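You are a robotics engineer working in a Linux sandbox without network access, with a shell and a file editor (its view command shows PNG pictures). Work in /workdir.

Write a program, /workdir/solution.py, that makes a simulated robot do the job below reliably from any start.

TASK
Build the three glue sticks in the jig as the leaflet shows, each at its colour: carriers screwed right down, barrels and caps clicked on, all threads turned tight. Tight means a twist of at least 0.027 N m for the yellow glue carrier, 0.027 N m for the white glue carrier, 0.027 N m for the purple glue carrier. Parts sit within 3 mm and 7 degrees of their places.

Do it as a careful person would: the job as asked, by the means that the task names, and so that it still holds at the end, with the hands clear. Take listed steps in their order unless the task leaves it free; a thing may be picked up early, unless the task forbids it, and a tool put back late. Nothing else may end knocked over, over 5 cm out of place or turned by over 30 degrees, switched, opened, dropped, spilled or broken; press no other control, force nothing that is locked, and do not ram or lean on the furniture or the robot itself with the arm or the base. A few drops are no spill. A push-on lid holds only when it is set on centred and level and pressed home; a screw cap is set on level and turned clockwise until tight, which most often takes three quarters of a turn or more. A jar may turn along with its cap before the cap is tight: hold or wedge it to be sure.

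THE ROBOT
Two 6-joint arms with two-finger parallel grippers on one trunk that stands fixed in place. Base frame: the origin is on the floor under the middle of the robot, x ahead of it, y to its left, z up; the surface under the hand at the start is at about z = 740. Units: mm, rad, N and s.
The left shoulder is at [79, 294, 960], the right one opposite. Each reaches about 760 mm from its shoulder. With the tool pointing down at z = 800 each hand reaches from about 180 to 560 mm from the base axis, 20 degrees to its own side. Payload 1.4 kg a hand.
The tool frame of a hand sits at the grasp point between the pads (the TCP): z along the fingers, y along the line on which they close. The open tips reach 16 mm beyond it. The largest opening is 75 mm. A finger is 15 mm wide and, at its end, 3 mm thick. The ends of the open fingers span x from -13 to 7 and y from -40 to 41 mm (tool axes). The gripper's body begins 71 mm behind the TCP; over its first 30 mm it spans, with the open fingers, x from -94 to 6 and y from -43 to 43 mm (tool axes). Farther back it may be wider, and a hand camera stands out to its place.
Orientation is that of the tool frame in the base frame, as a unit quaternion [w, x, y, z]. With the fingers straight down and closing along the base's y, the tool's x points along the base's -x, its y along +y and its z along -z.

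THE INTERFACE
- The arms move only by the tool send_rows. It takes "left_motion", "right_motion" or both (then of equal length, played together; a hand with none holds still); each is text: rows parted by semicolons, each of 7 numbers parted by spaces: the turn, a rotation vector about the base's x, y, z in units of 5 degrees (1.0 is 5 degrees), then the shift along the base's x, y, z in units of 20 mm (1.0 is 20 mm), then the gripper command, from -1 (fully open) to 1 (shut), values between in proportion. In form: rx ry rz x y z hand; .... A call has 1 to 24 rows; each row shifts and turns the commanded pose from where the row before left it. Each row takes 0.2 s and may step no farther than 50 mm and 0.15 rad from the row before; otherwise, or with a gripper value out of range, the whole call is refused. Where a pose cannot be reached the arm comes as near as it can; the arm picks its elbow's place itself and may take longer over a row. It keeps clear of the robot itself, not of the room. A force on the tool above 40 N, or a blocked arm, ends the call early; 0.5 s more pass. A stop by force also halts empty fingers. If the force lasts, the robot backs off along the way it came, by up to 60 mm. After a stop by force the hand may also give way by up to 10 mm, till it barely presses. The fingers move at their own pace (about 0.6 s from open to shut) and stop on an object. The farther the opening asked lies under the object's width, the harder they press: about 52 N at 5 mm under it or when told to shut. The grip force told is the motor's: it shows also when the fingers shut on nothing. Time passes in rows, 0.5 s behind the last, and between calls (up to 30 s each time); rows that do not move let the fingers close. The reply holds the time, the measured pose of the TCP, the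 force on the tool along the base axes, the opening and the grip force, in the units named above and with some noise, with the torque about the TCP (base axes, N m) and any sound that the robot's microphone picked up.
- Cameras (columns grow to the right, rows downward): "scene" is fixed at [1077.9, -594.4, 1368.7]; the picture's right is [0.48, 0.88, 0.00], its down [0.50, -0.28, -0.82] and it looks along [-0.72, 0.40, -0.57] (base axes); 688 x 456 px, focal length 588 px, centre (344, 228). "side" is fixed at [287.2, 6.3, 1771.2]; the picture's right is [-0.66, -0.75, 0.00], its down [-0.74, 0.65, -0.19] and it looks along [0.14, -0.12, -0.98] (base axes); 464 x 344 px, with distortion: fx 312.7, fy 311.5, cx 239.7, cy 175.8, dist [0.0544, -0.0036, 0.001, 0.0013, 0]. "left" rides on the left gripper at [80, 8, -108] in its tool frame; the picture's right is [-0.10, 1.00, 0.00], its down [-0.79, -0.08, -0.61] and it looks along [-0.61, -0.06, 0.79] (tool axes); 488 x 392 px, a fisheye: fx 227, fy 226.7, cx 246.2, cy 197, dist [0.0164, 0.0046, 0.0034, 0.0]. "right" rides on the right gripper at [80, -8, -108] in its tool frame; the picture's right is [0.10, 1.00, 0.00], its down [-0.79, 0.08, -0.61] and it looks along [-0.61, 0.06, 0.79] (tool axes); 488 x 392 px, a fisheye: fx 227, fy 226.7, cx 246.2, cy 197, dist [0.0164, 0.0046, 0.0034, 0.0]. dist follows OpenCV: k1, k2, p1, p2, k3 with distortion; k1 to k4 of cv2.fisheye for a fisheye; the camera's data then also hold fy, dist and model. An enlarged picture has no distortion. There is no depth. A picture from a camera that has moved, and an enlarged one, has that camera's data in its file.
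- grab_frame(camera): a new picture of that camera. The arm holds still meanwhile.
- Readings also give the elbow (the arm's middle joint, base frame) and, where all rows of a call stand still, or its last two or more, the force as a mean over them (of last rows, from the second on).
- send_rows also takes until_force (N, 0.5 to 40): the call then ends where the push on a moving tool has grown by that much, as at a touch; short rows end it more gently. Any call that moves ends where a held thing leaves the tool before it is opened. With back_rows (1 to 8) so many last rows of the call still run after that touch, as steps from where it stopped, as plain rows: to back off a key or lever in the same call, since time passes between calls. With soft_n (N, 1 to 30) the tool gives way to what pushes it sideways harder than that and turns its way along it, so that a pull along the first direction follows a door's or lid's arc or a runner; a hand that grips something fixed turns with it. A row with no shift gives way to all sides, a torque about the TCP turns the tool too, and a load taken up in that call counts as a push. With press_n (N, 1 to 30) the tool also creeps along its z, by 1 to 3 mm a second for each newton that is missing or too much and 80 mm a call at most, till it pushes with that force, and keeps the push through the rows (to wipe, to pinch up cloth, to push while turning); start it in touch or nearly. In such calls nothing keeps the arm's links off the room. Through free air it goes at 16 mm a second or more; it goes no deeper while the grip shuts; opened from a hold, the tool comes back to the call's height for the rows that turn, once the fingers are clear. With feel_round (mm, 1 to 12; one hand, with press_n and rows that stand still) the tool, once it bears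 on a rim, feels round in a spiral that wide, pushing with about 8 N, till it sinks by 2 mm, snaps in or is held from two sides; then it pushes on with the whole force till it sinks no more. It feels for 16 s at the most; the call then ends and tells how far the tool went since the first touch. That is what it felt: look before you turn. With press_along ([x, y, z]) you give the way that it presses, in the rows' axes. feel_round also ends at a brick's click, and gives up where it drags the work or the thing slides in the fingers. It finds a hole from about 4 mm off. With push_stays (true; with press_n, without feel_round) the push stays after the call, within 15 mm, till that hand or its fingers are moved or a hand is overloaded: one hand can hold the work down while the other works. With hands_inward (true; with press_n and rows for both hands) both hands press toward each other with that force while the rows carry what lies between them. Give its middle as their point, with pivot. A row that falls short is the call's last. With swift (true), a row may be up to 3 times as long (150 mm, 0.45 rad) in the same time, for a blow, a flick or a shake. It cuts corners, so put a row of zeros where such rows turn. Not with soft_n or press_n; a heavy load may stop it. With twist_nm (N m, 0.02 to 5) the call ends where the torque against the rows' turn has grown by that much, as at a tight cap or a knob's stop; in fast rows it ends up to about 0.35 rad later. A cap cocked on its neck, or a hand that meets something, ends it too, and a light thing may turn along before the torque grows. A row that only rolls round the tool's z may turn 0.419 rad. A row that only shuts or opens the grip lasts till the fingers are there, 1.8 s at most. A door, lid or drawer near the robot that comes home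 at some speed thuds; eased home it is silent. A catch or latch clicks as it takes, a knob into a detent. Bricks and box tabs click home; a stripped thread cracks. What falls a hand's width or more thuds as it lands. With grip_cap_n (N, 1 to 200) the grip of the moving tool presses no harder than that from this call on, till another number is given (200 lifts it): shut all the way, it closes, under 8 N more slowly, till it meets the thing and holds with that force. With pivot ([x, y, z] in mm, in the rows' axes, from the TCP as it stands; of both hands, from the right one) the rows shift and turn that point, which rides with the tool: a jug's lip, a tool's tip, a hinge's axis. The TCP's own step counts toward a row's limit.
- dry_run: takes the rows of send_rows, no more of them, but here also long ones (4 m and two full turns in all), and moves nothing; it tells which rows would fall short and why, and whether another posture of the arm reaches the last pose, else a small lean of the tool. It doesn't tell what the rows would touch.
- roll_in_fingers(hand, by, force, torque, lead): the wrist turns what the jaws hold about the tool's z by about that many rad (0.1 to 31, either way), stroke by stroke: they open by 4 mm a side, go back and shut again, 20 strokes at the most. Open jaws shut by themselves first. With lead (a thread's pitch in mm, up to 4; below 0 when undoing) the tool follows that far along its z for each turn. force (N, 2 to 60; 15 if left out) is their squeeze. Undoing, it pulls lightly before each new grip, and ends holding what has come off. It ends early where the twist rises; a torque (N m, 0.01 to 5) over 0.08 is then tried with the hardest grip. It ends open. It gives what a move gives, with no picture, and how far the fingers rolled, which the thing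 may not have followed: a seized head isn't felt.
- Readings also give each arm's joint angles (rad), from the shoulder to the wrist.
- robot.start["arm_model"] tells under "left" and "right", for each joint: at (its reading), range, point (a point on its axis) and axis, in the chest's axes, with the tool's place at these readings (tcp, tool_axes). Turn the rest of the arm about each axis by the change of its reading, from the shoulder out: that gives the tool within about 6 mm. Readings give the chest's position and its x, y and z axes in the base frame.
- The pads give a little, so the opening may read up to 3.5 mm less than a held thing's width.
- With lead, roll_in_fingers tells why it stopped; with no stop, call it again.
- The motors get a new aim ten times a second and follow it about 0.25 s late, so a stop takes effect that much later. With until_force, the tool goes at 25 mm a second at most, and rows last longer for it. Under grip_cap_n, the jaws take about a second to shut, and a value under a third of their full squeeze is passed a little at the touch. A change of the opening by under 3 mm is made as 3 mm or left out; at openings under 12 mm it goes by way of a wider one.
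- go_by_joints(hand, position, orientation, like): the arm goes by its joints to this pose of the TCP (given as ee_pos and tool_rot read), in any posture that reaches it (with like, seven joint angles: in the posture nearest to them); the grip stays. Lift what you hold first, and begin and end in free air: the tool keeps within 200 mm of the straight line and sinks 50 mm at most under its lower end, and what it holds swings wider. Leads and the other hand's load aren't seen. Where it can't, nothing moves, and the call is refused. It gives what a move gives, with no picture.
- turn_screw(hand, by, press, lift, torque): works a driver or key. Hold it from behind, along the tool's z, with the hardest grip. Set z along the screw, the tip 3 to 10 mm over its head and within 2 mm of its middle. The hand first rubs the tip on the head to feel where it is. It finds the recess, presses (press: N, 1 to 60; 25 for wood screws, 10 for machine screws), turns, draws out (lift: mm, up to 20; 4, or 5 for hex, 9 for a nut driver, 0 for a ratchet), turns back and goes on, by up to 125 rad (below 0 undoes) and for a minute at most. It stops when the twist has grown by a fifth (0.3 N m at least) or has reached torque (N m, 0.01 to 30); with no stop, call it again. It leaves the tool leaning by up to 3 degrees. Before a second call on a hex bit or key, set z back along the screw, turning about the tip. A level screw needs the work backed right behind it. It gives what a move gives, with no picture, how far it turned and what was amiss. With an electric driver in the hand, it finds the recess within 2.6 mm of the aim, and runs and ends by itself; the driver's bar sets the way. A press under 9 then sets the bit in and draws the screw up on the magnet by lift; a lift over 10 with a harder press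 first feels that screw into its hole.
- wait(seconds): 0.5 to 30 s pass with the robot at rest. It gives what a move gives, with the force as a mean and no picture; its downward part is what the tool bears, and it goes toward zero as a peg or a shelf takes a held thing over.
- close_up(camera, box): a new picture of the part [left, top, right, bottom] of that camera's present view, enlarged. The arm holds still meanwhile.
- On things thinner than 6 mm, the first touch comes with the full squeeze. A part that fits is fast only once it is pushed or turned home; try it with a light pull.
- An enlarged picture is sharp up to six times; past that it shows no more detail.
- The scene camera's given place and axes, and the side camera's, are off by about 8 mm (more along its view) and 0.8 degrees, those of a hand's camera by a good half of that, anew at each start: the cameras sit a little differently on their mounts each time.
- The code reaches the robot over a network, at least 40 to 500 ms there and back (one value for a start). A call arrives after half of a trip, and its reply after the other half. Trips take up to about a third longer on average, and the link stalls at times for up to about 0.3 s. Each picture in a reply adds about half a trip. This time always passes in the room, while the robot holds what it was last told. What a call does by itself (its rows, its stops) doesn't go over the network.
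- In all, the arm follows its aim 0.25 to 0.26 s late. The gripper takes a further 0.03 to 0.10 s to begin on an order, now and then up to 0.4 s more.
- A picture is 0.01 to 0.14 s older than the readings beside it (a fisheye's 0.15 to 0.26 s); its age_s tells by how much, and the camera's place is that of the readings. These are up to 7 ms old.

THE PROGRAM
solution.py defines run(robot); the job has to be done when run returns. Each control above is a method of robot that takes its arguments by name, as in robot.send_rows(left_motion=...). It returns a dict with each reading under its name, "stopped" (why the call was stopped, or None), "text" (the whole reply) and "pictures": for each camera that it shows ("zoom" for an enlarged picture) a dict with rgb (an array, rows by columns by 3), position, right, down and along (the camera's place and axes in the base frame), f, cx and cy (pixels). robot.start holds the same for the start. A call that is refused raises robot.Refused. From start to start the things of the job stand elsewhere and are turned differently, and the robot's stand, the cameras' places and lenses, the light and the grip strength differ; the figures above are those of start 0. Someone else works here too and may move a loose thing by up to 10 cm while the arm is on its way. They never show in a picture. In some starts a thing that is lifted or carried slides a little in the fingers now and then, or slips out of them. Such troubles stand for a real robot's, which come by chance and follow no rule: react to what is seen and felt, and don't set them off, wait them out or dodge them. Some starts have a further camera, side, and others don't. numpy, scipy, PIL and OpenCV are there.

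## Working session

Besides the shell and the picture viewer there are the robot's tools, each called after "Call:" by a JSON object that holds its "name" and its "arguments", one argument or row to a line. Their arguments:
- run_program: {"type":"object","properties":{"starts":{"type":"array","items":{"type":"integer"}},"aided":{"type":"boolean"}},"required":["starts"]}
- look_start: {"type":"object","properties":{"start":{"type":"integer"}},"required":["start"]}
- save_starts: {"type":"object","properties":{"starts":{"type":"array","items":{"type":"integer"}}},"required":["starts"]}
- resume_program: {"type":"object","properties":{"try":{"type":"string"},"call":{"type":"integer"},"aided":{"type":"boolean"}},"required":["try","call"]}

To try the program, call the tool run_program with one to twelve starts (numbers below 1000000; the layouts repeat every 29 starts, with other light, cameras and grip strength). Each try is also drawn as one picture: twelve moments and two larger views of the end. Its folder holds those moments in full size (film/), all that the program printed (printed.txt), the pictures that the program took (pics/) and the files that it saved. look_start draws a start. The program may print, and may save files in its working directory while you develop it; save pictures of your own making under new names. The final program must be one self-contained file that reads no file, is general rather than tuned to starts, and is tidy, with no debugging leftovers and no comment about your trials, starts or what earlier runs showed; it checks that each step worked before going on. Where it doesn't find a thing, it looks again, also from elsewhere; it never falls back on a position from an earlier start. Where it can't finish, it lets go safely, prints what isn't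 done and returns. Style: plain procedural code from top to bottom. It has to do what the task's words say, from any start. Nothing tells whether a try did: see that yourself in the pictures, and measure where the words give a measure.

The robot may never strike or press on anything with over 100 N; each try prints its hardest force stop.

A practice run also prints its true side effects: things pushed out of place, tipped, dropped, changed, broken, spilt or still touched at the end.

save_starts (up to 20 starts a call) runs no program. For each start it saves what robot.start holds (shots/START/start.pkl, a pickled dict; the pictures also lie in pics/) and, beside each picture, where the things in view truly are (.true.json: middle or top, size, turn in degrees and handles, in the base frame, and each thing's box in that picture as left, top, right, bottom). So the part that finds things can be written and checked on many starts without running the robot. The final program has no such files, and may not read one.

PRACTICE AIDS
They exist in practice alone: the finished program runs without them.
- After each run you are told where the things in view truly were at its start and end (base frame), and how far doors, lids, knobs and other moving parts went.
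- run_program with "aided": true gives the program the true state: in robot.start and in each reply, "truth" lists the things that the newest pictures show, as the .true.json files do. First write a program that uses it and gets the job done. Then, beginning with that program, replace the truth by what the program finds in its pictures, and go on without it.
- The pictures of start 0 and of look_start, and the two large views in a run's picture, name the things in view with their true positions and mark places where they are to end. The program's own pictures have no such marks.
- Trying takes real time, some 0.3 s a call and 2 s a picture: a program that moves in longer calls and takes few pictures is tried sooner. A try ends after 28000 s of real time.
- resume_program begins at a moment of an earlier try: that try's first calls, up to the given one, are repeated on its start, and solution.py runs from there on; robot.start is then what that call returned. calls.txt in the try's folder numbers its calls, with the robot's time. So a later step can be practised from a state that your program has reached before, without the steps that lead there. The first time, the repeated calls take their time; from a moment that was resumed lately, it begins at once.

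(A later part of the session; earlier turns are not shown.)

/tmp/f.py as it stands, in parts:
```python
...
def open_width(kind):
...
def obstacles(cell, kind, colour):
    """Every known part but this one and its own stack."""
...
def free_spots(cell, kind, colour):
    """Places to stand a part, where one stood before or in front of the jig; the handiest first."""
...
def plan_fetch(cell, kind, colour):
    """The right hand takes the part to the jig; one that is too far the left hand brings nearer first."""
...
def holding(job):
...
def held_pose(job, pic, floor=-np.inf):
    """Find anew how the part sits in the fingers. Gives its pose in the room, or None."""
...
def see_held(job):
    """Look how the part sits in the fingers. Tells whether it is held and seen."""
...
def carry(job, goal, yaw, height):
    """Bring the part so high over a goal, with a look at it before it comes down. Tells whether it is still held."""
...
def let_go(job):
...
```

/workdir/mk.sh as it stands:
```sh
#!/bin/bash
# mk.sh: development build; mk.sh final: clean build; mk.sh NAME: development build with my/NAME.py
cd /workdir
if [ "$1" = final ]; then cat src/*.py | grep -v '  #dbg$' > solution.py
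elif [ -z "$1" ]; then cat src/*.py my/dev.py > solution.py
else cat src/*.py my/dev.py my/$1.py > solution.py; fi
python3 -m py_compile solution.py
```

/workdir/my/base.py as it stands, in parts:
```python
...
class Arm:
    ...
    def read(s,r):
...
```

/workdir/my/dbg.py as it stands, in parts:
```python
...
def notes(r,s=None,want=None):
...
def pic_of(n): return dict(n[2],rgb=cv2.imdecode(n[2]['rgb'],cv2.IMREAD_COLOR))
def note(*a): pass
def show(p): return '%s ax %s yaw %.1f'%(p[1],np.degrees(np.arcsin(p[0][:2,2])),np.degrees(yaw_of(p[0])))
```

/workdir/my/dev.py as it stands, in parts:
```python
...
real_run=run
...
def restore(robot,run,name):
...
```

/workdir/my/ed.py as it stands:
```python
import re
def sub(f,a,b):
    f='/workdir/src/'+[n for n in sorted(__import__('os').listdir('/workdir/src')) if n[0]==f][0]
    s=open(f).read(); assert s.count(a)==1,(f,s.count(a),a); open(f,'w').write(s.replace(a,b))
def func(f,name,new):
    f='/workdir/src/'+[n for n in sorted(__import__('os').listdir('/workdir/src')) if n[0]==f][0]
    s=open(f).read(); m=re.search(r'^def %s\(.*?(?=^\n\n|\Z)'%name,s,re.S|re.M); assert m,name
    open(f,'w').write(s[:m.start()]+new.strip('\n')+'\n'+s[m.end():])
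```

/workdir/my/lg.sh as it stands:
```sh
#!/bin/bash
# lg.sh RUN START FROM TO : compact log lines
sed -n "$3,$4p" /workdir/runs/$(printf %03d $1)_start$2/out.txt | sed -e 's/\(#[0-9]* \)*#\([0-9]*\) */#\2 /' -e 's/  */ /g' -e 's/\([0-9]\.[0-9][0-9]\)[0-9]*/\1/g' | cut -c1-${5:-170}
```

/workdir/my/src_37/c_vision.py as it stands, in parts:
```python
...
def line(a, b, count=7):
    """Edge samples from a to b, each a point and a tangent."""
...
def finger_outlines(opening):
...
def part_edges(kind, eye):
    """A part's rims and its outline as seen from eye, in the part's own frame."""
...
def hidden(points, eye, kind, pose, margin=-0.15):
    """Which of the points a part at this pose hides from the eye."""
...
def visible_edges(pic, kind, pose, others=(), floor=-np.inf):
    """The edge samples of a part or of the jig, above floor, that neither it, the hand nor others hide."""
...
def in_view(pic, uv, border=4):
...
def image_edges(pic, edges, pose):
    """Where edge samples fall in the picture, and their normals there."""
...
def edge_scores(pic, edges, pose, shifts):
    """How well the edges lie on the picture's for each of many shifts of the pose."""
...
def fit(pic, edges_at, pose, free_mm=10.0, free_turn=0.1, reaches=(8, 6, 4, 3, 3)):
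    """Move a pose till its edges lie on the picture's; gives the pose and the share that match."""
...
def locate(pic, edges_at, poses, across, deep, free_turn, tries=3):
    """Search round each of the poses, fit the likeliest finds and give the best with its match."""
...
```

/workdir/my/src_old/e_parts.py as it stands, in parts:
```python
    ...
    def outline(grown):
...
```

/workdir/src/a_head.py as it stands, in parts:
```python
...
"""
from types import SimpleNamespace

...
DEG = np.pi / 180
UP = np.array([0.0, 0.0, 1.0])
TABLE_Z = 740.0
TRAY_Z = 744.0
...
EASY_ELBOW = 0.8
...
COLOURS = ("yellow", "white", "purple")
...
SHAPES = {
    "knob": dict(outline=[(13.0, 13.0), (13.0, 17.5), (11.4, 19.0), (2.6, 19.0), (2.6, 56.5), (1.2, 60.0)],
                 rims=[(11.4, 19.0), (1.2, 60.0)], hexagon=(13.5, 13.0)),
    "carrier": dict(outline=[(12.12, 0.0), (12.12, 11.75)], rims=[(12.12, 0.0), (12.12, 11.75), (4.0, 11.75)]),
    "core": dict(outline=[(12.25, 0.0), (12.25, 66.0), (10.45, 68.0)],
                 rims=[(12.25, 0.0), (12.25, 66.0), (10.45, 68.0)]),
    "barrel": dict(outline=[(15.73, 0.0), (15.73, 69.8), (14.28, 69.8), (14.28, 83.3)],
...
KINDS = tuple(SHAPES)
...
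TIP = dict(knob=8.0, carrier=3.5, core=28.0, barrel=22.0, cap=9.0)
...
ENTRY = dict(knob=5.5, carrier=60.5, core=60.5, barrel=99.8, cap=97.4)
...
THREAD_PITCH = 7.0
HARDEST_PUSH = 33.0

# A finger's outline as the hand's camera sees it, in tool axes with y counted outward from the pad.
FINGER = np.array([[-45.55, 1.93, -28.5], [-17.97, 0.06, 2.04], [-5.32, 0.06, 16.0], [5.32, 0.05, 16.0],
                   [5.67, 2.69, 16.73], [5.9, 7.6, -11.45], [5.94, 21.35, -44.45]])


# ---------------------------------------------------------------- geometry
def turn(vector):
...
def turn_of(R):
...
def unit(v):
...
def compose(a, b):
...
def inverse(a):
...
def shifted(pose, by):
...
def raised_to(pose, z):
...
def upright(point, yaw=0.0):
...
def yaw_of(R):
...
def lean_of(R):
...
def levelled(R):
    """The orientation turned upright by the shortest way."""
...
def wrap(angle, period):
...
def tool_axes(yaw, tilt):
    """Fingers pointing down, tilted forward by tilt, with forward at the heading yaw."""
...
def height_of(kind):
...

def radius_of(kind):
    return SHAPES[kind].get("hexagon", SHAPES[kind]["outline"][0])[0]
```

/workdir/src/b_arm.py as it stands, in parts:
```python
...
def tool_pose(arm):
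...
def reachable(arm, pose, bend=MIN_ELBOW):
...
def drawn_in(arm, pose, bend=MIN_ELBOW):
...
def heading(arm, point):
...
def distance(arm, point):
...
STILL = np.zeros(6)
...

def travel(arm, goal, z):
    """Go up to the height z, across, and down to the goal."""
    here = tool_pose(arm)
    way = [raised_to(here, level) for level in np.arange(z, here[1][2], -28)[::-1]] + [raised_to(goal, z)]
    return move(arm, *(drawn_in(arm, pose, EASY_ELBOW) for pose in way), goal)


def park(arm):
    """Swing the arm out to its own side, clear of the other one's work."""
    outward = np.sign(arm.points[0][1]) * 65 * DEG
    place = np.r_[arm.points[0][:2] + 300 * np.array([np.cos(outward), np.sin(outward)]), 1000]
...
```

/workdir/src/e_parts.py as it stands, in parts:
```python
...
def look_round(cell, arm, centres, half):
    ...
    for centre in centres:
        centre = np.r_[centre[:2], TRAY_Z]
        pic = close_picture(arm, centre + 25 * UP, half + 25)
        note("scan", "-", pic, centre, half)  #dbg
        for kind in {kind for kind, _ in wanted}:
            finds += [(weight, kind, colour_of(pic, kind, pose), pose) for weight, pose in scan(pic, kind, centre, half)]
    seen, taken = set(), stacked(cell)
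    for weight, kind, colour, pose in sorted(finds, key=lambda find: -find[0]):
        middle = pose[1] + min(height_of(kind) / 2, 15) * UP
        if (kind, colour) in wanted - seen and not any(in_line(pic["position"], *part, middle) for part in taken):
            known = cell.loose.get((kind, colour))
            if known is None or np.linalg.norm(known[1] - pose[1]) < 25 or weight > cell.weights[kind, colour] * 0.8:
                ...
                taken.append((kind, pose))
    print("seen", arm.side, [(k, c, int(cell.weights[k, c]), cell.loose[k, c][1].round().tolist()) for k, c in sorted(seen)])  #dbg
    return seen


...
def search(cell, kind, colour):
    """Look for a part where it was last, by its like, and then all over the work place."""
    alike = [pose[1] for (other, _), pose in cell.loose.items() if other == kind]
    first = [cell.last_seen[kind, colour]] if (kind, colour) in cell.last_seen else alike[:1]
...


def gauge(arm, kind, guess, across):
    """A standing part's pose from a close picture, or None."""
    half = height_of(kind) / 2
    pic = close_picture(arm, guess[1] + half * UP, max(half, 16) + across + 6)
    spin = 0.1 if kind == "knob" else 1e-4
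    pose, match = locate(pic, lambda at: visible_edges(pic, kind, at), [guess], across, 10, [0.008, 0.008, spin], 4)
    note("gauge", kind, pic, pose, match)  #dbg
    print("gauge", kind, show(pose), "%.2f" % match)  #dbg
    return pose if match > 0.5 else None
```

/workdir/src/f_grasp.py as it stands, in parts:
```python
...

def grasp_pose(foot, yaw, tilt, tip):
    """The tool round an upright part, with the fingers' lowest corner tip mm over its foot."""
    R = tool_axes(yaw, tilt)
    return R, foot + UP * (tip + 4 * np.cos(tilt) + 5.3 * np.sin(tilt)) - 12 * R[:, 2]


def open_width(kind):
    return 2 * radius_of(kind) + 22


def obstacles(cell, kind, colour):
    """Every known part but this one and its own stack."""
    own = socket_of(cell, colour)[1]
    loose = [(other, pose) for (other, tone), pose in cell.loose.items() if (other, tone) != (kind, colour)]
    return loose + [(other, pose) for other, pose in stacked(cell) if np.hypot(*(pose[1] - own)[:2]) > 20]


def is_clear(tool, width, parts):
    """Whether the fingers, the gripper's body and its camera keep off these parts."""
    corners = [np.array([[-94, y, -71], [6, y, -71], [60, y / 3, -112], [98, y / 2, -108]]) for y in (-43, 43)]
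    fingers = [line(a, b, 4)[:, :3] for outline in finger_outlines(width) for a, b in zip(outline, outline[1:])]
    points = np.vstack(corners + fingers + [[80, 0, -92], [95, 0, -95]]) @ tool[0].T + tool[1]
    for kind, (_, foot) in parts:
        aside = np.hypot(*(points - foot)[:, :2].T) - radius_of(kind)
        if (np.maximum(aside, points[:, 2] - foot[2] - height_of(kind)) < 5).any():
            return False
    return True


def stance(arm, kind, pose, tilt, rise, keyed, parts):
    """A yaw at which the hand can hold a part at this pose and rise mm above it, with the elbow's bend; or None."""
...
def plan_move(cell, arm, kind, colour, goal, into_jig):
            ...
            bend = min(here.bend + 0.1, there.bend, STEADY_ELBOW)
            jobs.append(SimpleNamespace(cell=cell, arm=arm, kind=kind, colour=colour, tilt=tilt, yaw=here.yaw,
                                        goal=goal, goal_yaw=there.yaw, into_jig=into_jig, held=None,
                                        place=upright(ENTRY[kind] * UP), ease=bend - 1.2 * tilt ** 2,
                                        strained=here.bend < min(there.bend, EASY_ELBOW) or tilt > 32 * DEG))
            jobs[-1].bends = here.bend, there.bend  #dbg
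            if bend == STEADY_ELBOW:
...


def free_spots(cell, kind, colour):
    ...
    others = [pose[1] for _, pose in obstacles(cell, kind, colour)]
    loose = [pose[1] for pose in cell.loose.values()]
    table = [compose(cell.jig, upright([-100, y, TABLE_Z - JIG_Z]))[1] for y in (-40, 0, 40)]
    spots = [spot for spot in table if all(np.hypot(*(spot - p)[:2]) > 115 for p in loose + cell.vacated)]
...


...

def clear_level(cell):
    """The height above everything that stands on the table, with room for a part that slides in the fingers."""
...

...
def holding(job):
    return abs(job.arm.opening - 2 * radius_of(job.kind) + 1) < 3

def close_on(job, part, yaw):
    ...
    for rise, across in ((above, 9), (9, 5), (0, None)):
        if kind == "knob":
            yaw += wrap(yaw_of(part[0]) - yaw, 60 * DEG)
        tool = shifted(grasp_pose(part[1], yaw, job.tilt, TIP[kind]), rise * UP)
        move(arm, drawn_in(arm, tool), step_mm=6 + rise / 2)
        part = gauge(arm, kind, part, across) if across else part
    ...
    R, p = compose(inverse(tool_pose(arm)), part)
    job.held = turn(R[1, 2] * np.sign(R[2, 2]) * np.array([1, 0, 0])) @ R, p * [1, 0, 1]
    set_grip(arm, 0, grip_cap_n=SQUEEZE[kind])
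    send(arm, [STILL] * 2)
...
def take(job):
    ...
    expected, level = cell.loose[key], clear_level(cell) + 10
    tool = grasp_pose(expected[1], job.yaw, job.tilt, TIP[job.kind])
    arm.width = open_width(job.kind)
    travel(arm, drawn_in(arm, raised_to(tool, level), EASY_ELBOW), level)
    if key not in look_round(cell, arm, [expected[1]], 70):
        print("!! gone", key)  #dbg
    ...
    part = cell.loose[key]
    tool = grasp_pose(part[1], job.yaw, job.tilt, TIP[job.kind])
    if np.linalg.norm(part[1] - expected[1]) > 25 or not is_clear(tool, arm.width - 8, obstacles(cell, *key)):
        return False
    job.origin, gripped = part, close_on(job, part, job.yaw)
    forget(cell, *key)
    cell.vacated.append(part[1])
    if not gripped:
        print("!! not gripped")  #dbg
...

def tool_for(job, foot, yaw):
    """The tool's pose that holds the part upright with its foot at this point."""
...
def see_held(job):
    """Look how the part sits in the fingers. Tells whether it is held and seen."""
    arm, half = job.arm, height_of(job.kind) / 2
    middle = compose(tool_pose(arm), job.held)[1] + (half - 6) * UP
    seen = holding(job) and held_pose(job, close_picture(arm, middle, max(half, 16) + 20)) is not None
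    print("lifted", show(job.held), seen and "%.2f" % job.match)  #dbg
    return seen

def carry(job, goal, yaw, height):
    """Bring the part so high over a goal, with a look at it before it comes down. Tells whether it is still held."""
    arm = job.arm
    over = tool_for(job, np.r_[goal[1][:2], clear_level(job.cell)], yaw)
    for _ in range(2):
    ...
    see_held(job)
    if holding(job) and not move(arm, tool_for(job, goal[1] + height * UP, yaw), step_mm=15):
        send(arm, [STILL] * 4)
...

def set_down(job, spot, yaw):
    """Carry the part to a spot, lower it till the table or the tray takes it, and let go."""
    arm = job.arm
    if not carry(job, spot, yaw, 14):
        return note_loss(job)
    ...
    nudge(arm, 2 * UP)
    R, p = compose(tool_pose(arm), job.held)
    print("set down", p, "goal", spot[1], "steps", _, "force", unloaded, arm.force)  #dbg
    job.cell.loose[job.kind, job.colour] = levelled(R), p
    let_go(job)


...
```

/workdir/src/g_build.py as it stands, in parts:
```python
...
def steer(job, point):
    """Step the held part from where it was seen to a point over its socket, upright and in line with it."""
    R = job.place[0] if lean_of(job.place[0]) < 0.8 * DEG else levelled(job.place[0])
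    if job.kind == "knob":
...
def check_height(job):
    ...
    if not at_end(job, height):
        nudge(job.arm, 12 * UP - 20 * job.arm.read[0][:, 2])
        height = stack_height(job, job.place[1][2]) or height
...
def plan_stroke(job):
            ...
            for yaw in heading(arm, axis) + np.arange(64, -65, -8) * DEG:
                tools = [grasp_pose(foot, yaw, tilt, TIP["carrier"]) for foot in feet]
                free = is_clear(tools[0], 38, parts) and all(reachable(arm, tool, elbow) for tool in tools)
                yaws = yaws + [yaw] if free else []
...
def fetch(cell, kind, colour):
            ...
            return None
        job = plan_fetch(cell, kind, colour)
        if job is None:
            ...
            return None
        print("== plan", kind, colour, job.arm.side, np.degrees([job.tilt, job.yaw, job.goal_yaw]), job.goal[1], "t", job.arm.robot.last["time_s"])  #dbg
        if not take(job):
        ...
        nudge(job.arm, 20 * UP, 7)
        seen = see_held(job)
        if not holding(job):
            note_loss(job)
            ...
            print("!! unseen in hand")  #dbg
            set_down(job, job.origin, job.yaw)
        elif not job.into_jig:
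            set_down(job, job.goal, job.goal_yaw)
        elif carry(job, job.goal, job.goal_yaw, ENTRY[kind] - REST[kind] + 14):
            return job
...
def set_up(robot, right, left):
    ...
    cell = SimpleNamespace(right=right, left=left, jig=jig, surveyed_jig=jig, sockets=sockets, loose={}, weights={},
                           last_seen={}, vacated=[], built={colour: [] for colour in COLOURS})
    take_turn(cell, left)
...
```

View /workdir/my/a.png

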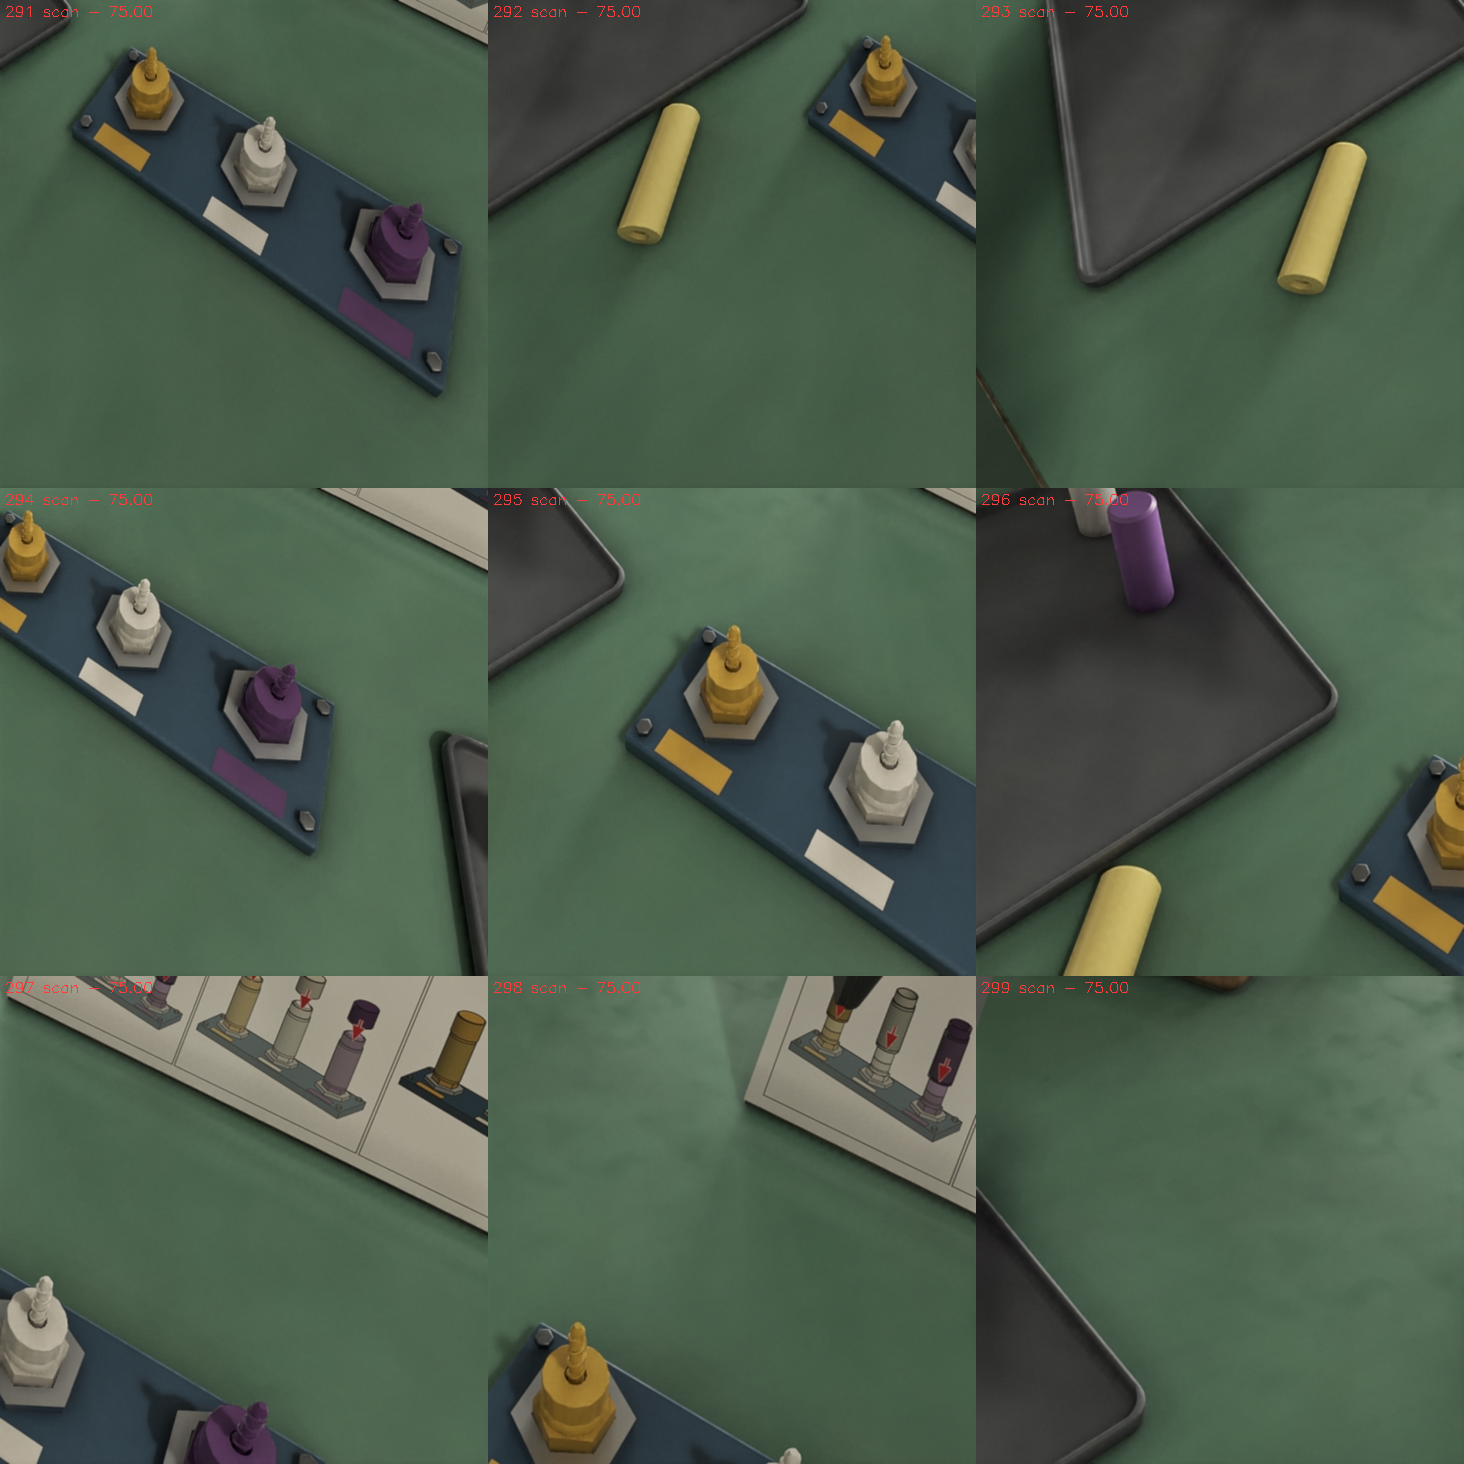

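```bash
cd /workdir && rm -rf my/src_39 && cp -r src my/src_39 && cat > my/x.py <<'EOF'
import sys; sys.path.insert(0,'/workdir/my')
from ed import *
# geometry
func('a','levelled','''
def aligned(R, axis=UP):
    """The orientation, turned by the shortest way till its z lies along the axis."""
    across = np.cross(R[:, 2], axis)
    return turn(unit(across) * np.arctan2(np.linalg.norm(across), R[:, 2] @ axis)) @ R


def stands(pose):
    return lean_of(pose[0]) < 30 * DEG


def bearing_of(pose):
    """The heading from a lying part's foot to its top."""
    return np.arctan2(pose[0][1, 2], pose[0][0, 2])
''')
sub('a','''def radius_of(kind):
    return SHAPES[kind].get("hexagon", SHAPES[kind]["outline"][0])[0]
''','''def radius_of(kind):
    return SHAPES[kind].get("hexagon", SHAPES[kind]["outline"][0])[0]


def middle_of(kind, pose):
    return pose[1] + height_of(kind) / 2 * pose[0][:, 2]


def resting(kind, R, spot):
    """The pose of a part in this orientation that rests on a spot."""
    return R, spot - height_of(kind) / 2 * R[:, 2] * [1, 1, 0] + radius_of(kind) * np.sin(lean_of(R)) * UP
''')
sub('a','''rims=[(12.25, 0.0), (12.25, 66.0), (10.45, 68.0)]),''','''rims=[(4.2, 0.0), (12.25, 0.0), (12.25, 66.0), (10.45, 68.0)]),''')
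sub('a','''HARDEST_PUSH = 33.0
''','''HARDEST_PUSH = 33.0

# Ways to move a lying part, in degrees: the hand's yaw from the part's bearing, its tilt as it takes it and
# as it lets go, and its best yaw there from the arm's heading. The last ones only lay the part handier.
RIGHTINGS = np.array([[0, -35, 55, 0], [180, 45, -45, 90], [0, -38, 46, 0], [180, 45, -37, 90],
                      [0, 15, 15, 90], [180, 15, 15, 90], [0, 35, 35, 90], [180, 35, 35, 90]]) * DEG
''')
func('b','travel','''
def travel(arm, goal, z):
    """Go up to the height z, across, and down to the goal; a wide turn goes by way of the hand's straight posture."""
    here = tool_pose(arm)
    way = [raised_to(here, level) for level in np.arange(z, here[1][2], -28)[::-1]]
    if np.linalg.norm(turn_of(goal[0] @ here[0].T)) > 120 * DEG:
        halfway = (here[1] + goal[1]) / 2
        way.append(raised_to((tool_axes(heading(arm, halfway), 15 * DEG), halfway), z))
    return move(arm, *(drawn_in(arm, pose, EASY_ELBOW) for pose in way + [raised_to(goal, z)]), goal)
''')
# finding
func('e','scan','''
def ways_to_rest(kind, fallen):
    """Groups of orientations in which to look for a part: standing, or also lying with its top either way."""
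    groups = [[turn(yaw * UP) for yaw in np.arange(0, 60 if kind == "knob" else 1, 15) * DEG]]
    side = turn([0, 90 * DEG, 0]) @ turn(30 * DEG * UP)
    return groups + [[turn((yaw + end) * DEG * UP) @ side for yaw in range(0, 180, 6)] for end in (0, 180) if fallen]


def free_turn(kind, pose, lean):
    """How freely a fit may turn a resting part about the base's axes."""
    return [lean, lean, 1e-4 if stands(pose) and kind != "knob" else 0.2]


def scan(pic, kind, poses, half):
    """Where parts seem to rest in one of these poses, shifted by up to half; each as (weight, pose)."""
    def edges_at(pose):
        return visible_edges(pic, kind, pose)

    grid = plane_grid((-half, half), (-half, half), 0.0, 2.0)
    scores = []
    for R, p in poses:
        edges = part_edges(kind, R.T @ (pic["position"] - p))
        edges = edges[~hidden(edges[:, :3] @ R.T + p, pic["position"], kind, (R, p))]
        scores.append([edge_scores(pic, edges[::1 + len(edges) // 70], (R, p), row) for row in grid])
    which, scores = np.argmax(scores, axis=0), np.max(scores, axis=0)
    finds = []
    for _ in range(5):
        at = np.unravel_index(scores.argmax(), scores.shape)
        if scores[at] < 0.4:
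            break
        guess = shifted(poses[which[at]], grid[at])
        pose, match = fit(pic, edges_at, guess, [5, 5, 1], free_turn(kind, guess, 0.01), (6, 4, 3))
        shown = in_view(pic, image_edges(pic, edges_at(pose), pose)[0])
        rests = abs(pose[1][2] - guess[1][2]) < 14 and abs(lean_of(pose[0]) - lean_of(guess[0])) < 6 * DEG
        if match > 0.55 and shown.mean() > 0.8 and rests:
            finds.append(((match - 0.45) * shown.sum(), pose))
        scores[np.linalg.norm(grid - grid[at], axis=2) < 22] = 0
    return finds
''')
sub('e','''        for kind in {kind for kind, _ in wanted}:
            finds += [(weight, kind, colour_of(pic, kind, pose), pose) for weight, pose in scan(pic, kind, centre, half)]
''','''        for kind in {kind for kind, _ in wanted}:
            for group in ways_to_rest(kind, any((kind, colour) in cell.missed & wanted for colour in COLOURS)):
                found = scan(pic, kind, [resting(kind, R, centre) for R in group], half)
                finds += [(weight, kind, colour_of(pic, kind, pose), pose) for weight, pose in found]
''')
sub('e','''        middle = pose[1] + min(height_of(kind) / 2, 15) * UP
        if (kind, colour) in wanted - seen and not any(in_line(pic["position"], *part, middle) for part in taken):
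''','''        middle = pose[1] + min(height_of(kind) / 2, 15) * pose[0][:, 2]
        near = min(distance(cell.right, middle), distance(cell.left, middle)) < 660
        if (kind, colour) in wanted - seen and near and not any(in_line(pic["position"], *part, middle) for part in taken):
''')
sub('e','''cell.loose[k, c][1].round().tolist()) for''','''cell.loose[k, c][1].round().tolist() + ([] if stands(cell.loose[k, c]) else [round(np.degrees(bearing_of(cell.loose[k, c])))])) for''')
sub('e','''    """Look for a part where it was last, by its like, and then all over the work place."""
''','''    """Look for a part, standing or lying, where it was last, by its like, and then all over the work place."""
    cell.missed.add((kind, colour))
''')
func('e','gauge','''
def gauge(arm, kind, guess, across):
    """A resting part's pose from a close picture, or None."""
    pic = close_picture(arm, middle_of(kind, guess), max(height_of(kind) / 2, 16) + across + 6)
    pose, match = locate(pic, lambda at: visible_edges(pic, kind, at), [guess], across, 10, free_turn(kind, guess, 0.008), 4)
    note("gauge", kind, pic, pose, match)  #dbg
    print("gauge", kind, show(pose), "%.2f" % match)  #dbg
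    return pose if match > 0.5 else None
''')
sub('g','last_seen={}, vacated=[],','last_seen={}, missed=set(), vacated=[],')
# grasping
func('f','grasp_pose','''
def grasp_pose(foot, yaw, tilt, tip):
    """The tool with its pads over a point, and the fingers' lowest corner tip mm higher than it."""
    R = tool_axes(yaw, tilt)
    return R, foot + UP * (tip + 4 * np.cos(tilt) + 5.3 * abs(np.sin(tilt))) - 12 * R[:, 2]


def grasp_of(kind, part, yaw, tilt):
    """The tool round a standing or lying part, at about this yaw."""
    if stands(part):
        square = wrap(yaw_of(part[0]) - yaw, 60 * DEG) if kind == "knob" else 0.0
        return grasp_pose(part[1], yaw + square, tilt, TIP[kind])
    along = 16.0 if kind == "knob" else 0.6 * height_of(kind)
    under = part[1] + along * part[0][:, 2] - radius_of(kind) * UP
    return grasp_pose(under, yaw + wrap(bearing_of(part) - yaw, 180 * DEG), tilt, radius_of(kind) - 8.5)
''')
func('f','is_clear','''
def is_clear(tool, width, parts):
    """Whether the gripper's body and its camera keep off the table, and they and the fingers off these parts."""
    corners = [[[-94, y, -71], [6, y, -71], [60, y / 3, -112], [98, y / 2, -108]] for y in (-43, 43)]
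    body = np.vstack(corners + [[80, 0, -92], [95, 0, -95]]) @ tool[0].T + tool[1]
    fingers = [line(a, b, 4)[:, :3] for outline in finger_outlines(width) for a, b in zip(outline, outline[1:])]
    points = np.vstack([body, np.vstack(fingers) @ tool[0].T + tool[1]])
    for kind, (R, foot) in parts:
        x, y, z = ((points - foot) @ R).T
        if (np.maximum(np.hypot(x, y) - radius_of(kind), abs(z - height_of(kind) / 2) - height_of(kind) / 2) < 5).any():
            return False
    return body[:, 2].min() > TABLE_Z + 12
''')
sub('f','''            jobs.append(SimpleNamespace(cell=cell, arm=arm, kind=kind, colour=colour, tilt=tilt, yaw=here.yaw,
                                        goal=goal, goal_yaw=there.yaw, into_jig=into_jig, held=None,
                                        place=upright(ENTRY[kind] * UP), ease=bend - 1.2 * tilt ** 2,
                                        strained=here.bend < min(there.bend, EASY_ELBOW) or tilt > 32 * DEG))
''','''            jobs.append(SimpleNamespace(cell=cell, arm=arm, kind=kind, colour=colour, yaw=here.yaw, tilt=tilt,
                                        goal=goal, goal_yaw=there.yaw, goal_tilt=tilt, into_jig=into_jig,
                                        place=upright(ENTRY[kind] * UP), ease=bend - 1.2 * tilt ** 2,
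                                        strained=here.bend < min(there.bend, EASY_ELBOW) or tilt > 32 * DEG))
''')
sub('f','''    loose = [pose[1] for pose in cell.loose.values()]
''','''    loose = [pose[1] for pose in cell.loose.values() if stands(pose)]
''')
sub('f','''def clear_level(cell):''','''def plan_righting(cell, kind, colour):
    """How a hand stands a lying part up by a quarter turn of its wrist, or else lays it handier; or None."""
    part, parts = cell.loose[kind, colour], obstacles(cell, kind, colour)

    def usable(arm, tool):
        poses = tool, raised_to(tool, clear_level(cell) + 20)
        return is_clear(tool, open_width(kind), parts) and all(reachable(arm, pose) for pose in poses)

    for swing, tilt, goal_tilt, handiest in RIGHTINGS:
        yaw = bearing_of(part) + swing
        tool = grasp_of(kind, part, yaw, tilt)
        held = compose(inverse(tool), part)
        offsets = sorted(np.arange(-120, 121, 15) * DEG, key=lambda offset: abs(abs(offset) - handiest))
        arms = [arm for arm in (cell.right, cell.left) if usable(arm, tool)]
        for arm, offset, spot in product(arms, offsets, free_spots(cell, kind, colour)):
            goal_yaw = heading(arm, spot) + offset
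            goal = resting(kind, tool_axes(goal_yaw, goal_tilt) @ held[0], spot)
            if usable(arm, compose(goal, inverse(held))):
                return SimpleNamespace(cell=cell, arm=arm, kind=kind, colour=colour, yaw=yaw, tilt=tilt,
                                       goal=goal, goal_yaw=goal_yaw, goal_tilt=goal_tilt, into_jig=False)
    return None


def clear_level(cell):''')
sub('a','from types import SimpleNamespace','from itertools import product\nfrom types import SimpleNamespace')
sub('f','return abs(job.arm.opening - 2 * radius_of(job.kind) + 1) < 3','return -4 < job.arm.opening - 2 * radius_of(job.kind) < 5')
sub('f','''        if kind == "knob":
            yaw += wrap(yaw_of(part[0]) - yaw, 60 * DEG)
        tool = shifted(grasp_pose(part[1], yaw, job.tilt, TIP[kind]), rise * UP)
''','''        tool = shifted(grasp_of(kind, part, yaw, job.tilt), rise * UP)
''')
sub('f','''    job.held = turn(R[1, 2] * np.sign(R[2, 2]) * np.array([1, 0, 0])) @ R, p * [1, 0, 1]
''','''    job.held = aligned(R, unit(R[:, 2] * [1, 0, 1])), p * [1, 0, 1]
''')
sub('f','''    tool = grasp_pose(expected[1], job.yaw, job.tilt, TIP[job.kind])
''','''    tool = grasp_of(job.kind, expected, job.yaw, job.tilt)
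''')
sub('f','if key not in look_round(cell, arm, [expected[1]], 70):','if key not in look_round(cell, arm, [middle_of(job.kind, expected)], 70):')
sub('f','''    tool = grasp_pose(part[1], job.yaw, job.tilt, TIP[job.kind])
    if np.linalg.norm(part[1] - expected[1]) > 25 or not is_clear(tool, arm.width - 8, obstacles(cell, *key)):
        return False
''','''    moved = np.linalg.norm(part[1] - expected[1]) > 25 or part[0][:, 2] @ expected[0][:, 2] < 0.95
    if moved or not is_clear(grasp_of(job.kind, part, job.yaw, job.tilt), arm.width - 8, obstacles(cell, *key)):
        return False
''')
sub('f','''    cell.vacated.append(part[1])
''','''    if stands(part):
        cell.vacated.append(part[1])
''')
func('f','tool_for','''
def tool_for(job, goal, axes):
    """The tool's pose, about in these axes, that holds the part on the goal's foot and axis."""
    return compose((aligned(axes @ job.held[0], goal[0][:, 2]), goal[1]), inverse(job.held))
''')
sub('f','''    arm, half = job.arm, height_of(job.kind) / 2
    middle = compose(tool_pose(arm), job.held)[1] + (half - 6) * UP
    seen = holding(job) and held_pose(job, close_picture(arm, middle, max(half, 16) + 20)) is not None
''','''    middle = middle_of(job.kind, compose(tool_pose(job.arm), job.held)) - 6 * UP
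    radius = max(height_of(job.kind) / 2, 16) + 20
    seen = holding(job) and held_pose(job, close_picture(job.arm, middle, radius)) is not None
''')
sub('f','def carry(job, goal, yaw, height):','def carry(job, goal, axes, height):')
sub('f','over = tool_for(job, np.r_[goal[1][:2], clear_level(job.cell)], yaw)','over = tool_for(job, raised_to(goal, clear_level(job.cell)), axes)')
sub('f','tool_for(job, goal[1] + height * UP, yaw)','tool_for(job, shifted(goal, height * UP), axes)')
sub('f','''def set_down(job, spot, yaw):
    """Carry the part to a spot, lower it till the table or the tray takes it, and let go."""
    arm = job.arm
    if not carry(job, spot, yaw, 14):''','''def set_down(job, goal, axes):
    """Carry the part to a goal, lower it till the table or the tray takes it, and let go."""
    arm = job.arm
    if not carry(job, goal, axes, 14):''')
sub('f','''    R, p = compose(tool_pose(arm), job.held)
    print("set down", p, "goal", spot[1], "steps", _, "force", unloaded, arm.force)  #dbg
    job.cell.loose[job.kind, job.colour] = levelled(R), p
    let_go(job)
''','''    R, p = part = compose(tool_pose(arm), job.held)
    print("set down", p, "goal", goal[1], "lean %.1f" % np.degrees(lean_of(R)), "steps", _, "force", unloaded, arm.force)  #dbg
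    job.cell.loose[job.kind, job.colour] = aligned(R) if stands(part) else R, p
    let_go(job)
    back_off(arm)
''')
sub('f','''def set_down(''','''def back_off(arm):
    nudge(arm, 10 * UP - 24 * arm.read[0][:, 2], 12)


def set_down(''')
sub('f','set_down(job, job.origin, job.yaw)','set_down(job, job.origin, tool_axes(job.yaw, job.tilt))')
sub('g','levelled(job.place[0])','aligned(job.place[0])')
sub('g','nudge(job.arm, 12 * UP - 20 * job.arm.read[0][:, 2])','back_off(job.arm)')
sub('g','job = plan_fetch(cell, kind, colour)','job = (plan_fetch if stands(cell.loose[kind, colour]) else plan_righting)(cell, kind, colour)')
sub('g','np.degrees([job.tilt, job.yaw, job.goal_yaw])','np.degrees([job.tilt, job.yaw, job.goal_yaw, job.goal_tilt])')
sub('g','''        seen = see_held(job)
''','''        seen, axes = see_held(job), tool_axes(job.goal_yaw, job.goal_tilt)
''')
sub('g','set_down(job, job.origin, job.yaw)','set_down(job, job.origin, tool_axes(job.yaw, job.tilt))')
sub('g','set_down(job, job.goal, job.goal_yaw)','set_down(job, job.goal, axes)')
sub('g','carry(job, job.goal, job.goal_yaw, ENTRY','carry(job, job.goal, axes, ENTRY')
EOF
python3 my/x.py && ./mk.sh && grep -n levelled src/*.py; cat > my/t6.py <<'EOF'
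from dbg import *
def test(r,s,idx,kinds):
    N=notes(r,s)
    for i in idx:
        n=N[i]
        if n[0]!='scan': continue
        pic=pic_of(n); t=time.time(); out=[]
        for kind in kinds:
            for g in ways_to_rest(kind,True):
                out+=[(kind,int(w),colour_of(pic,kind,p),middle_of(kind,p).round().tolist(),'up' if stands(p) else round(bearing_of(p)/DEG)) for w,p in scan(pic,kind,[resting(kind,R,n[3]) for R in g],n[4])]
        print(i,'%.1fs'%(time.time()-t),out,flush=True)
if __name__=='__main__': test(*eval(sys.argv[1]))
EOF
cd my && python3 t6.py "(39,6,range(291,309),['core'])"
```

```text
291 1.3s []
292 1.4s []
293 1.4s [('core', 63, 'yellow', [401.0, 19.0, 755.0], 30), ('core', 21, 'yellow', [401.0, 19.0, 756.0], -150)]
294 1.5s []
295 1.5s []
296 1.4s []
297 1.4s []
298 1.4s []
299 1.4s []
300 1.3s []
301 1.4s []
302 1.5s []
303 1.5s []
304 1.5s [('core', 83, 'purple', [544.0, 158.0, 778.0], 'up'), ('core', 16, 'purple', [560.0, 175.0, 756.0], 48), ('core', 27, 'purple', [558.0, 174.0, 756.0], -132)]
305 1.6s [('core', 79, 'white', [568.0, 230.0, 778.0], 'up'), ('core', 18, 'purple', [558.0, 174.0, 756.0], -132), ('core', 17, 'white', [580.0, 246.0, 756.0], -128)]
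306 1.5s []
307 1.5s [('core', 20, 'purple', [559.0, 173.0, 756.0], -136)]
308 1.6s [('core', 78, 'white', [568.0, 230.0, 778.0], 'up')]
```

```bash
cd /workdir && cat > my/r1.py <<'EOF'
def body(robot):
    cell=restore(robot,'039_start6','core_purple'); cell.missed=set(); cell.surveyed_jig=cell.jig
    robot.say=False
    print(install(cell,'core','yellow'))
EOF
./mk.sh r1
```

```text
(no output)
```

Call:
{"name": "resume_program", "arguments": {
  "try": "039_start6",
  "call": 805
}}

```text
start 6: the program ran to its end; ended at 1529 s after 92 calls; force stops 0; side effects: none; picture: runs/040_start6/film.png
truly, at the start (base frame, mm): yellow twist knob middle [472.0, 179.0, 774.0], turned -108.0 degrees; yellow glue core middle [524.0, 83.0, 778.0], turned -108.0 degrees; white twist knob middle [448.0, 108.0, 774.0], turned -108.0 degrees; white glue core middle [571.0, 225.0, 778.0], turned -108.0 degrees; purple twist knob middle [495.0, 250.0, 774.0], turned -108.0 degrees; purple glue core middle [548.0, 154.0, 778.0], turned -108.0 degrees; yellow glue carrier middle [372.0, 133.0, 750.0], turned -108.0 degrees; yellow stick barrel middle [527.0, -457.0, 786.0], turned -82.0 degrees; yellow sample cap middle [424.0, -548.0, 758.0], turned -82.0 degrees; white glue carrier middle [396.0, 204.0, 750.0], turned -108.0 degrees; white stick barrel middle [516.0, -383.0, 786.0], turned -82.0 degrees; white sample cap middle [402.0, -400.0, 758.0], turned -82.0 degrees; purple glue carrier middle [420.0, 275.0, 750.0], turned -108.0 degrees; purple stick barrel middle [538.0, -532.0, 786.0], turned -82.0 degrees; purple sample cap middle [413.0, -474.0, 758.0], turned -82.0 degrees; kitting tray middle [468.0, -466.0, 745.0], turned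 -82.0 degrees
truly, at the end (base frame, mm): yellow twist knob middle [520.0, -70.0, 783.0], turned -152.0 degrees; yellow glue core middle [520.0, -71.0, 818.0], turned 93.0 degrees; white twist knob middle [520.0, -150.0, 782.0], turned -150.0 degrees; white glue core middle [572.0, 225.0, 778.0], turned -108.0 degrees; purple twist knob middle [520.0, -230.0, 783.0], turned -153.0 degrees; purple glue core middle [548.0, 154.0, 778.0], turned -108.0 degrees; yellow glue carrier middle [520.0, -70.0, 778.0], turned 41.0 degrees; yellow stick barrel middle [527.0, -457.0, 786.0], turned -82.0 degrees; yellow sample cap middle [424.0, -548.0, 758.0], turned -82.0 degrees; white glue carrier middle [520.0, -150.0, 778.0], turned 30.0 degrees; white stick barrel middle [516.0, -383.0, 786.0], turned -82.0 degrees; white sample cap middle [402.0, -400.0, 758.0], turned -82.0 degrees; purple glue carrier middle [520.0, -230.0, 778.0], turned 3.0 degrees; purple stick barrel middle [538.0, -532.0, 786.0], turned -82.0 degrees; purple sample cap middle [413.0, -474.0, 758.0], turned -82.0 degrees; kitting tray middle [472.0, 179.0, 745.0], turned -108.0 degrees
```

```bash
cd /workdir && bash my/lg.sh 40 6 1 60 230
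```

```text
#8 seen right [('core', 'yellow', 66, [371.0, 2.0, 755.0, 30])]
== plan core yellow right [ 15. 29.72 -60.26 15. ] [397.89 -67.78 753.64] t 1400.2
#9 seen right [('core', 'yellow', 65, [369.0, 5.0, 755.0, 30])]
#10 gauge core [369.27 5.93 752.1 ] ax [60.26 29.74] yaw 59.7 0.88
#11 gauge core [369.52 5.51 751.79] ax [60.45 29.54] yaw 59.5 0.86
gripped core yellow held [37.65 0. -2.13] ax [-75.96 0. ] yaw 30.0 y 0.44 opening 23.0
#12 lifted [38.54 0.02 -1.12] ax [-75.76 0.04] yaw 30.0 0.81
#13 lifted [38.55 -0.01 -1.31] ax [-75.64 0.12] yaw 29.9 0.79
set down [397.6 -67.39 750.79] goal [397.89 -67.78 753.64] lean 90.2 steps 6 force 0.3 [-0.6 -1. 1.9]
== plan core yellow right [-35. -60.48 29.74 55. ] [414.63 -97.37 741.44] t 1454.0
#14 seen right [('core', 'yellow', 34, [398.0, -66.0, 755.0, -61])]
#15 gauge core [396.75 -65.22 751.85] ax [ 29.36 -60.64] yaw -30.6 0.93
#16 gauge core [396.62 -64.67 751.96] ax [ 29.39 -60.61] yaw -30.6 0.98
gripped core yellow held [31.52 0. 37.25] ax [-54.77 -0. ] yaw 30.3 y 0.42 opening 23.4
#17 lifted [32.67 -0.27 36.63] ax [-54.83 0.29] yaw 29.8 0.98
#18 lifted [32.55 -0.24 36.79] ax [-54.94 0.4 ] yaw 29.6 0.93
set down [420.16 -92.4 741.34] goal [414.63 -97.37 741.44] lean 1.4 steps 7 force 1.0 [ 2.7 0.8 -1.2]
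== plan core yellow right [20. 29.96 27.08 20. ] [514.52 -67.59 784.36] t 1495.7
#19 seen right [('core', 'yellow', 73, [419.0, -92.0, 742.0])]
#20 gauge core [420.35 -91.94 739.84] ax [-0.18 -0.14] yaw -0.0 0.91
#21 gauge core [420. -91.66 739.48] ax [-0.11 -0.06] yaw 0.0 0.97
gripped core yellow held [11.02 0. 42.93] ax [-20.05 -0. ] yaw -29.8 y 1.09 opening 23.4
#22 lifted [10.33 -0.02 42.34] ax [-20.07 0.01] yaw -29.8 0.94
#23 lifted [10.25 -0.06 42.41] ax [-20.06 0.05] yaw -30.0 0.98
#25 sight [-3.38 -0.51 73.78] lean [0.19 0.4 ] yaw -3.1 m 0.98 0.97 held [10.19 -0.05 42.42] F [0.9 0.6 0. ]
#27 sight [ 1.17 -0.17 69.26] lean [0.19 0.35] yaw -3.2 m 0.97 0.99 held [10.21 -0.04 42.36] F [-3.5 -0.4 0.2]
#29 sight [ 1.57 -0.05 67.49] lean [0.16 0.3 ] yaw -3.2 m 0.97 0.99 held [10.22 -0.04 42.39] F [-0.1 -0.1 0.4]
#31 sight [-0.14 -0.92 61.45] lean [0.32 0.42] yaw -3.2 m 0.98 0.99 held [10.24 -0.06 42.37] F [ 1.8 1.9 -0.2]
#33 sight [-0.01 -0.8 52.15] lean [0.25 0.37] yaw -3.2 m 0.99 0.99 held [10.22 -0.06 42.4 ] F [ 0.5 -0.4 0.8]
#35 sight [ 0.34 -0.44 32.93] lean [0.16 0.27] yaw -3.3 m 1.00 0.99 held [10.06 -0.01 42.47] F [ 0. -0.1 0.4]
#37 free core [ 0.36 -0.33 31.39] lean [-0.11 -0.03] m 1.00 0.94
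INSTALLED core yellow True 31.39
True
END real 140 cpu 24 sim 1528 calls 92
```

View /workdir/runs/040_start6/film.png

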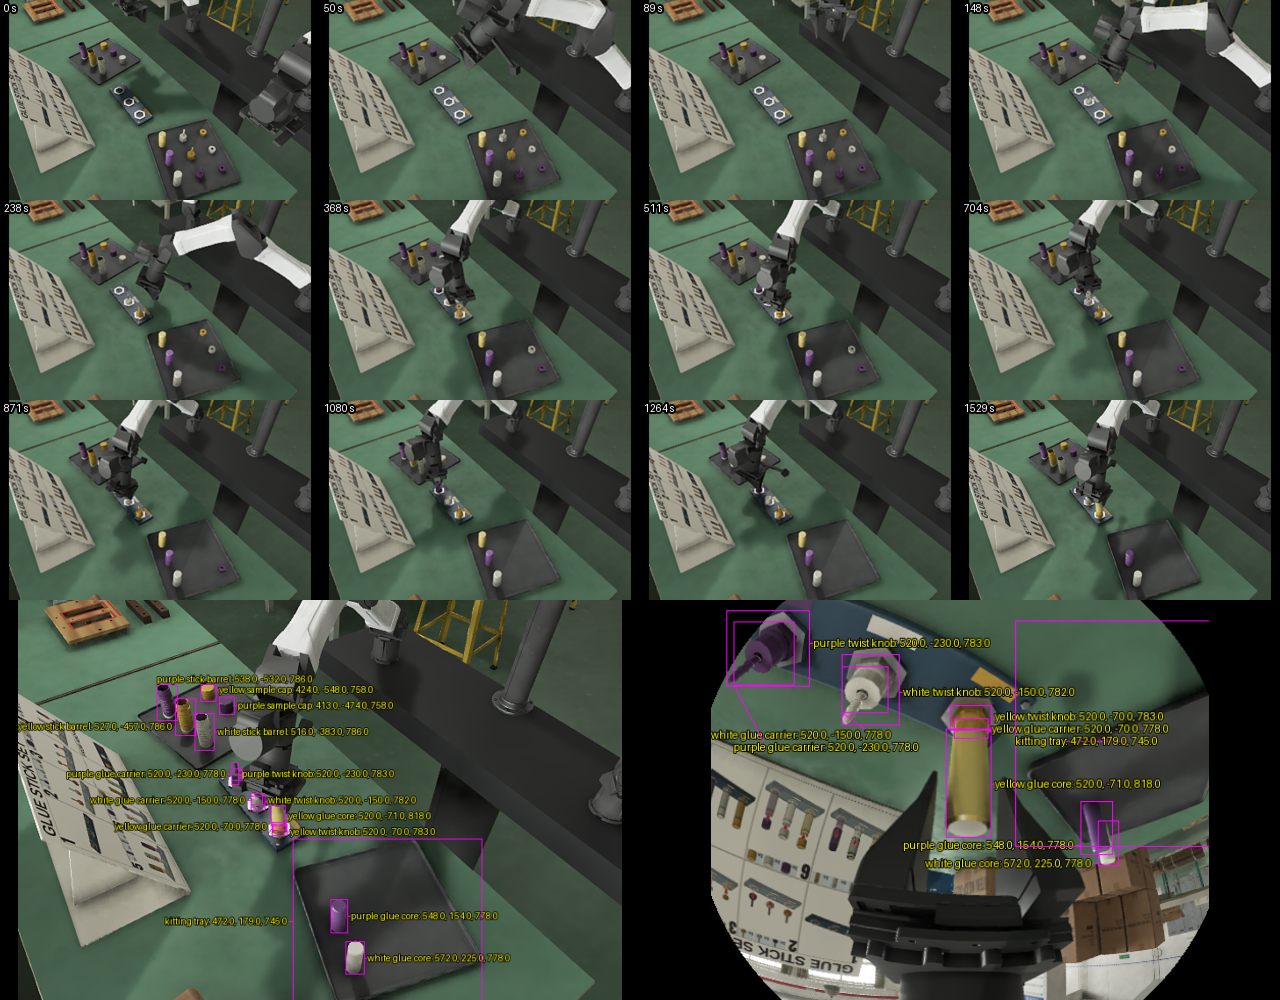

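```bash
cd /workdir && cat > my/x.py <<'EOF'
import sys; sys.path.insert(0,'/workdir/my')
from ed import *
sub('e','''        centre = np.r_[centre[:2], TRAY_Z]
        pic = close_picture''','''        centre = np.r_[centre[:2], (TABLE_Z + TRAY_Z) / 2]
        pic = close_picture''')
sub('e','[5, 5, 1]','[5, 5, 1.5]')
EOF
python3 my/x.py && cat > my/r2.py <<'EOF'
real_carry=carry
DROPS={}
def carry(job,goal,axes,height):
    key=job.kind,job.colour
    if key in DROPS and stands(goal):
        share=DROPS.pop(key); arm=job.arm
        over=tool_for(job,raised_to(goal,clear_level(job.cell)),axes); here=tool_pose(arm)
        mid=turn(share*turn_of(over[0]@here[0].T))@here[0], np.r_[(here[1]+share*(over[1]-here[1]))[:2],over[1][2]]
        travel(arm,drawn_in(arm,mid,EASY_ELBOW),over[1][2])
        set_grip(arm,2*radius_of(job.kind)+4); send(arm,[STILL]*3); set_grip(arm,0)
        print('!! DROPPED',key,'at',tool_pose(arm)[1])
    return real_carry(job,goal,axes,height)
def body(robot):
    rng=np.random.default_rng(int(abs(sum(robot.start['right_ee_pos']))*10))
    kinds=rng.choice(KINDS,3,replace=False,p=[.17,.13,.3,.23,.17])
    for k,c in zip(kinds,COLOURS): DROPS[str(k),c]=rng.uniform(0.1,0.85)
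    print('DROPS',DROPS)
    real_run(robot)
EOF
./mk.sh r2
```

```text
(no output)
```

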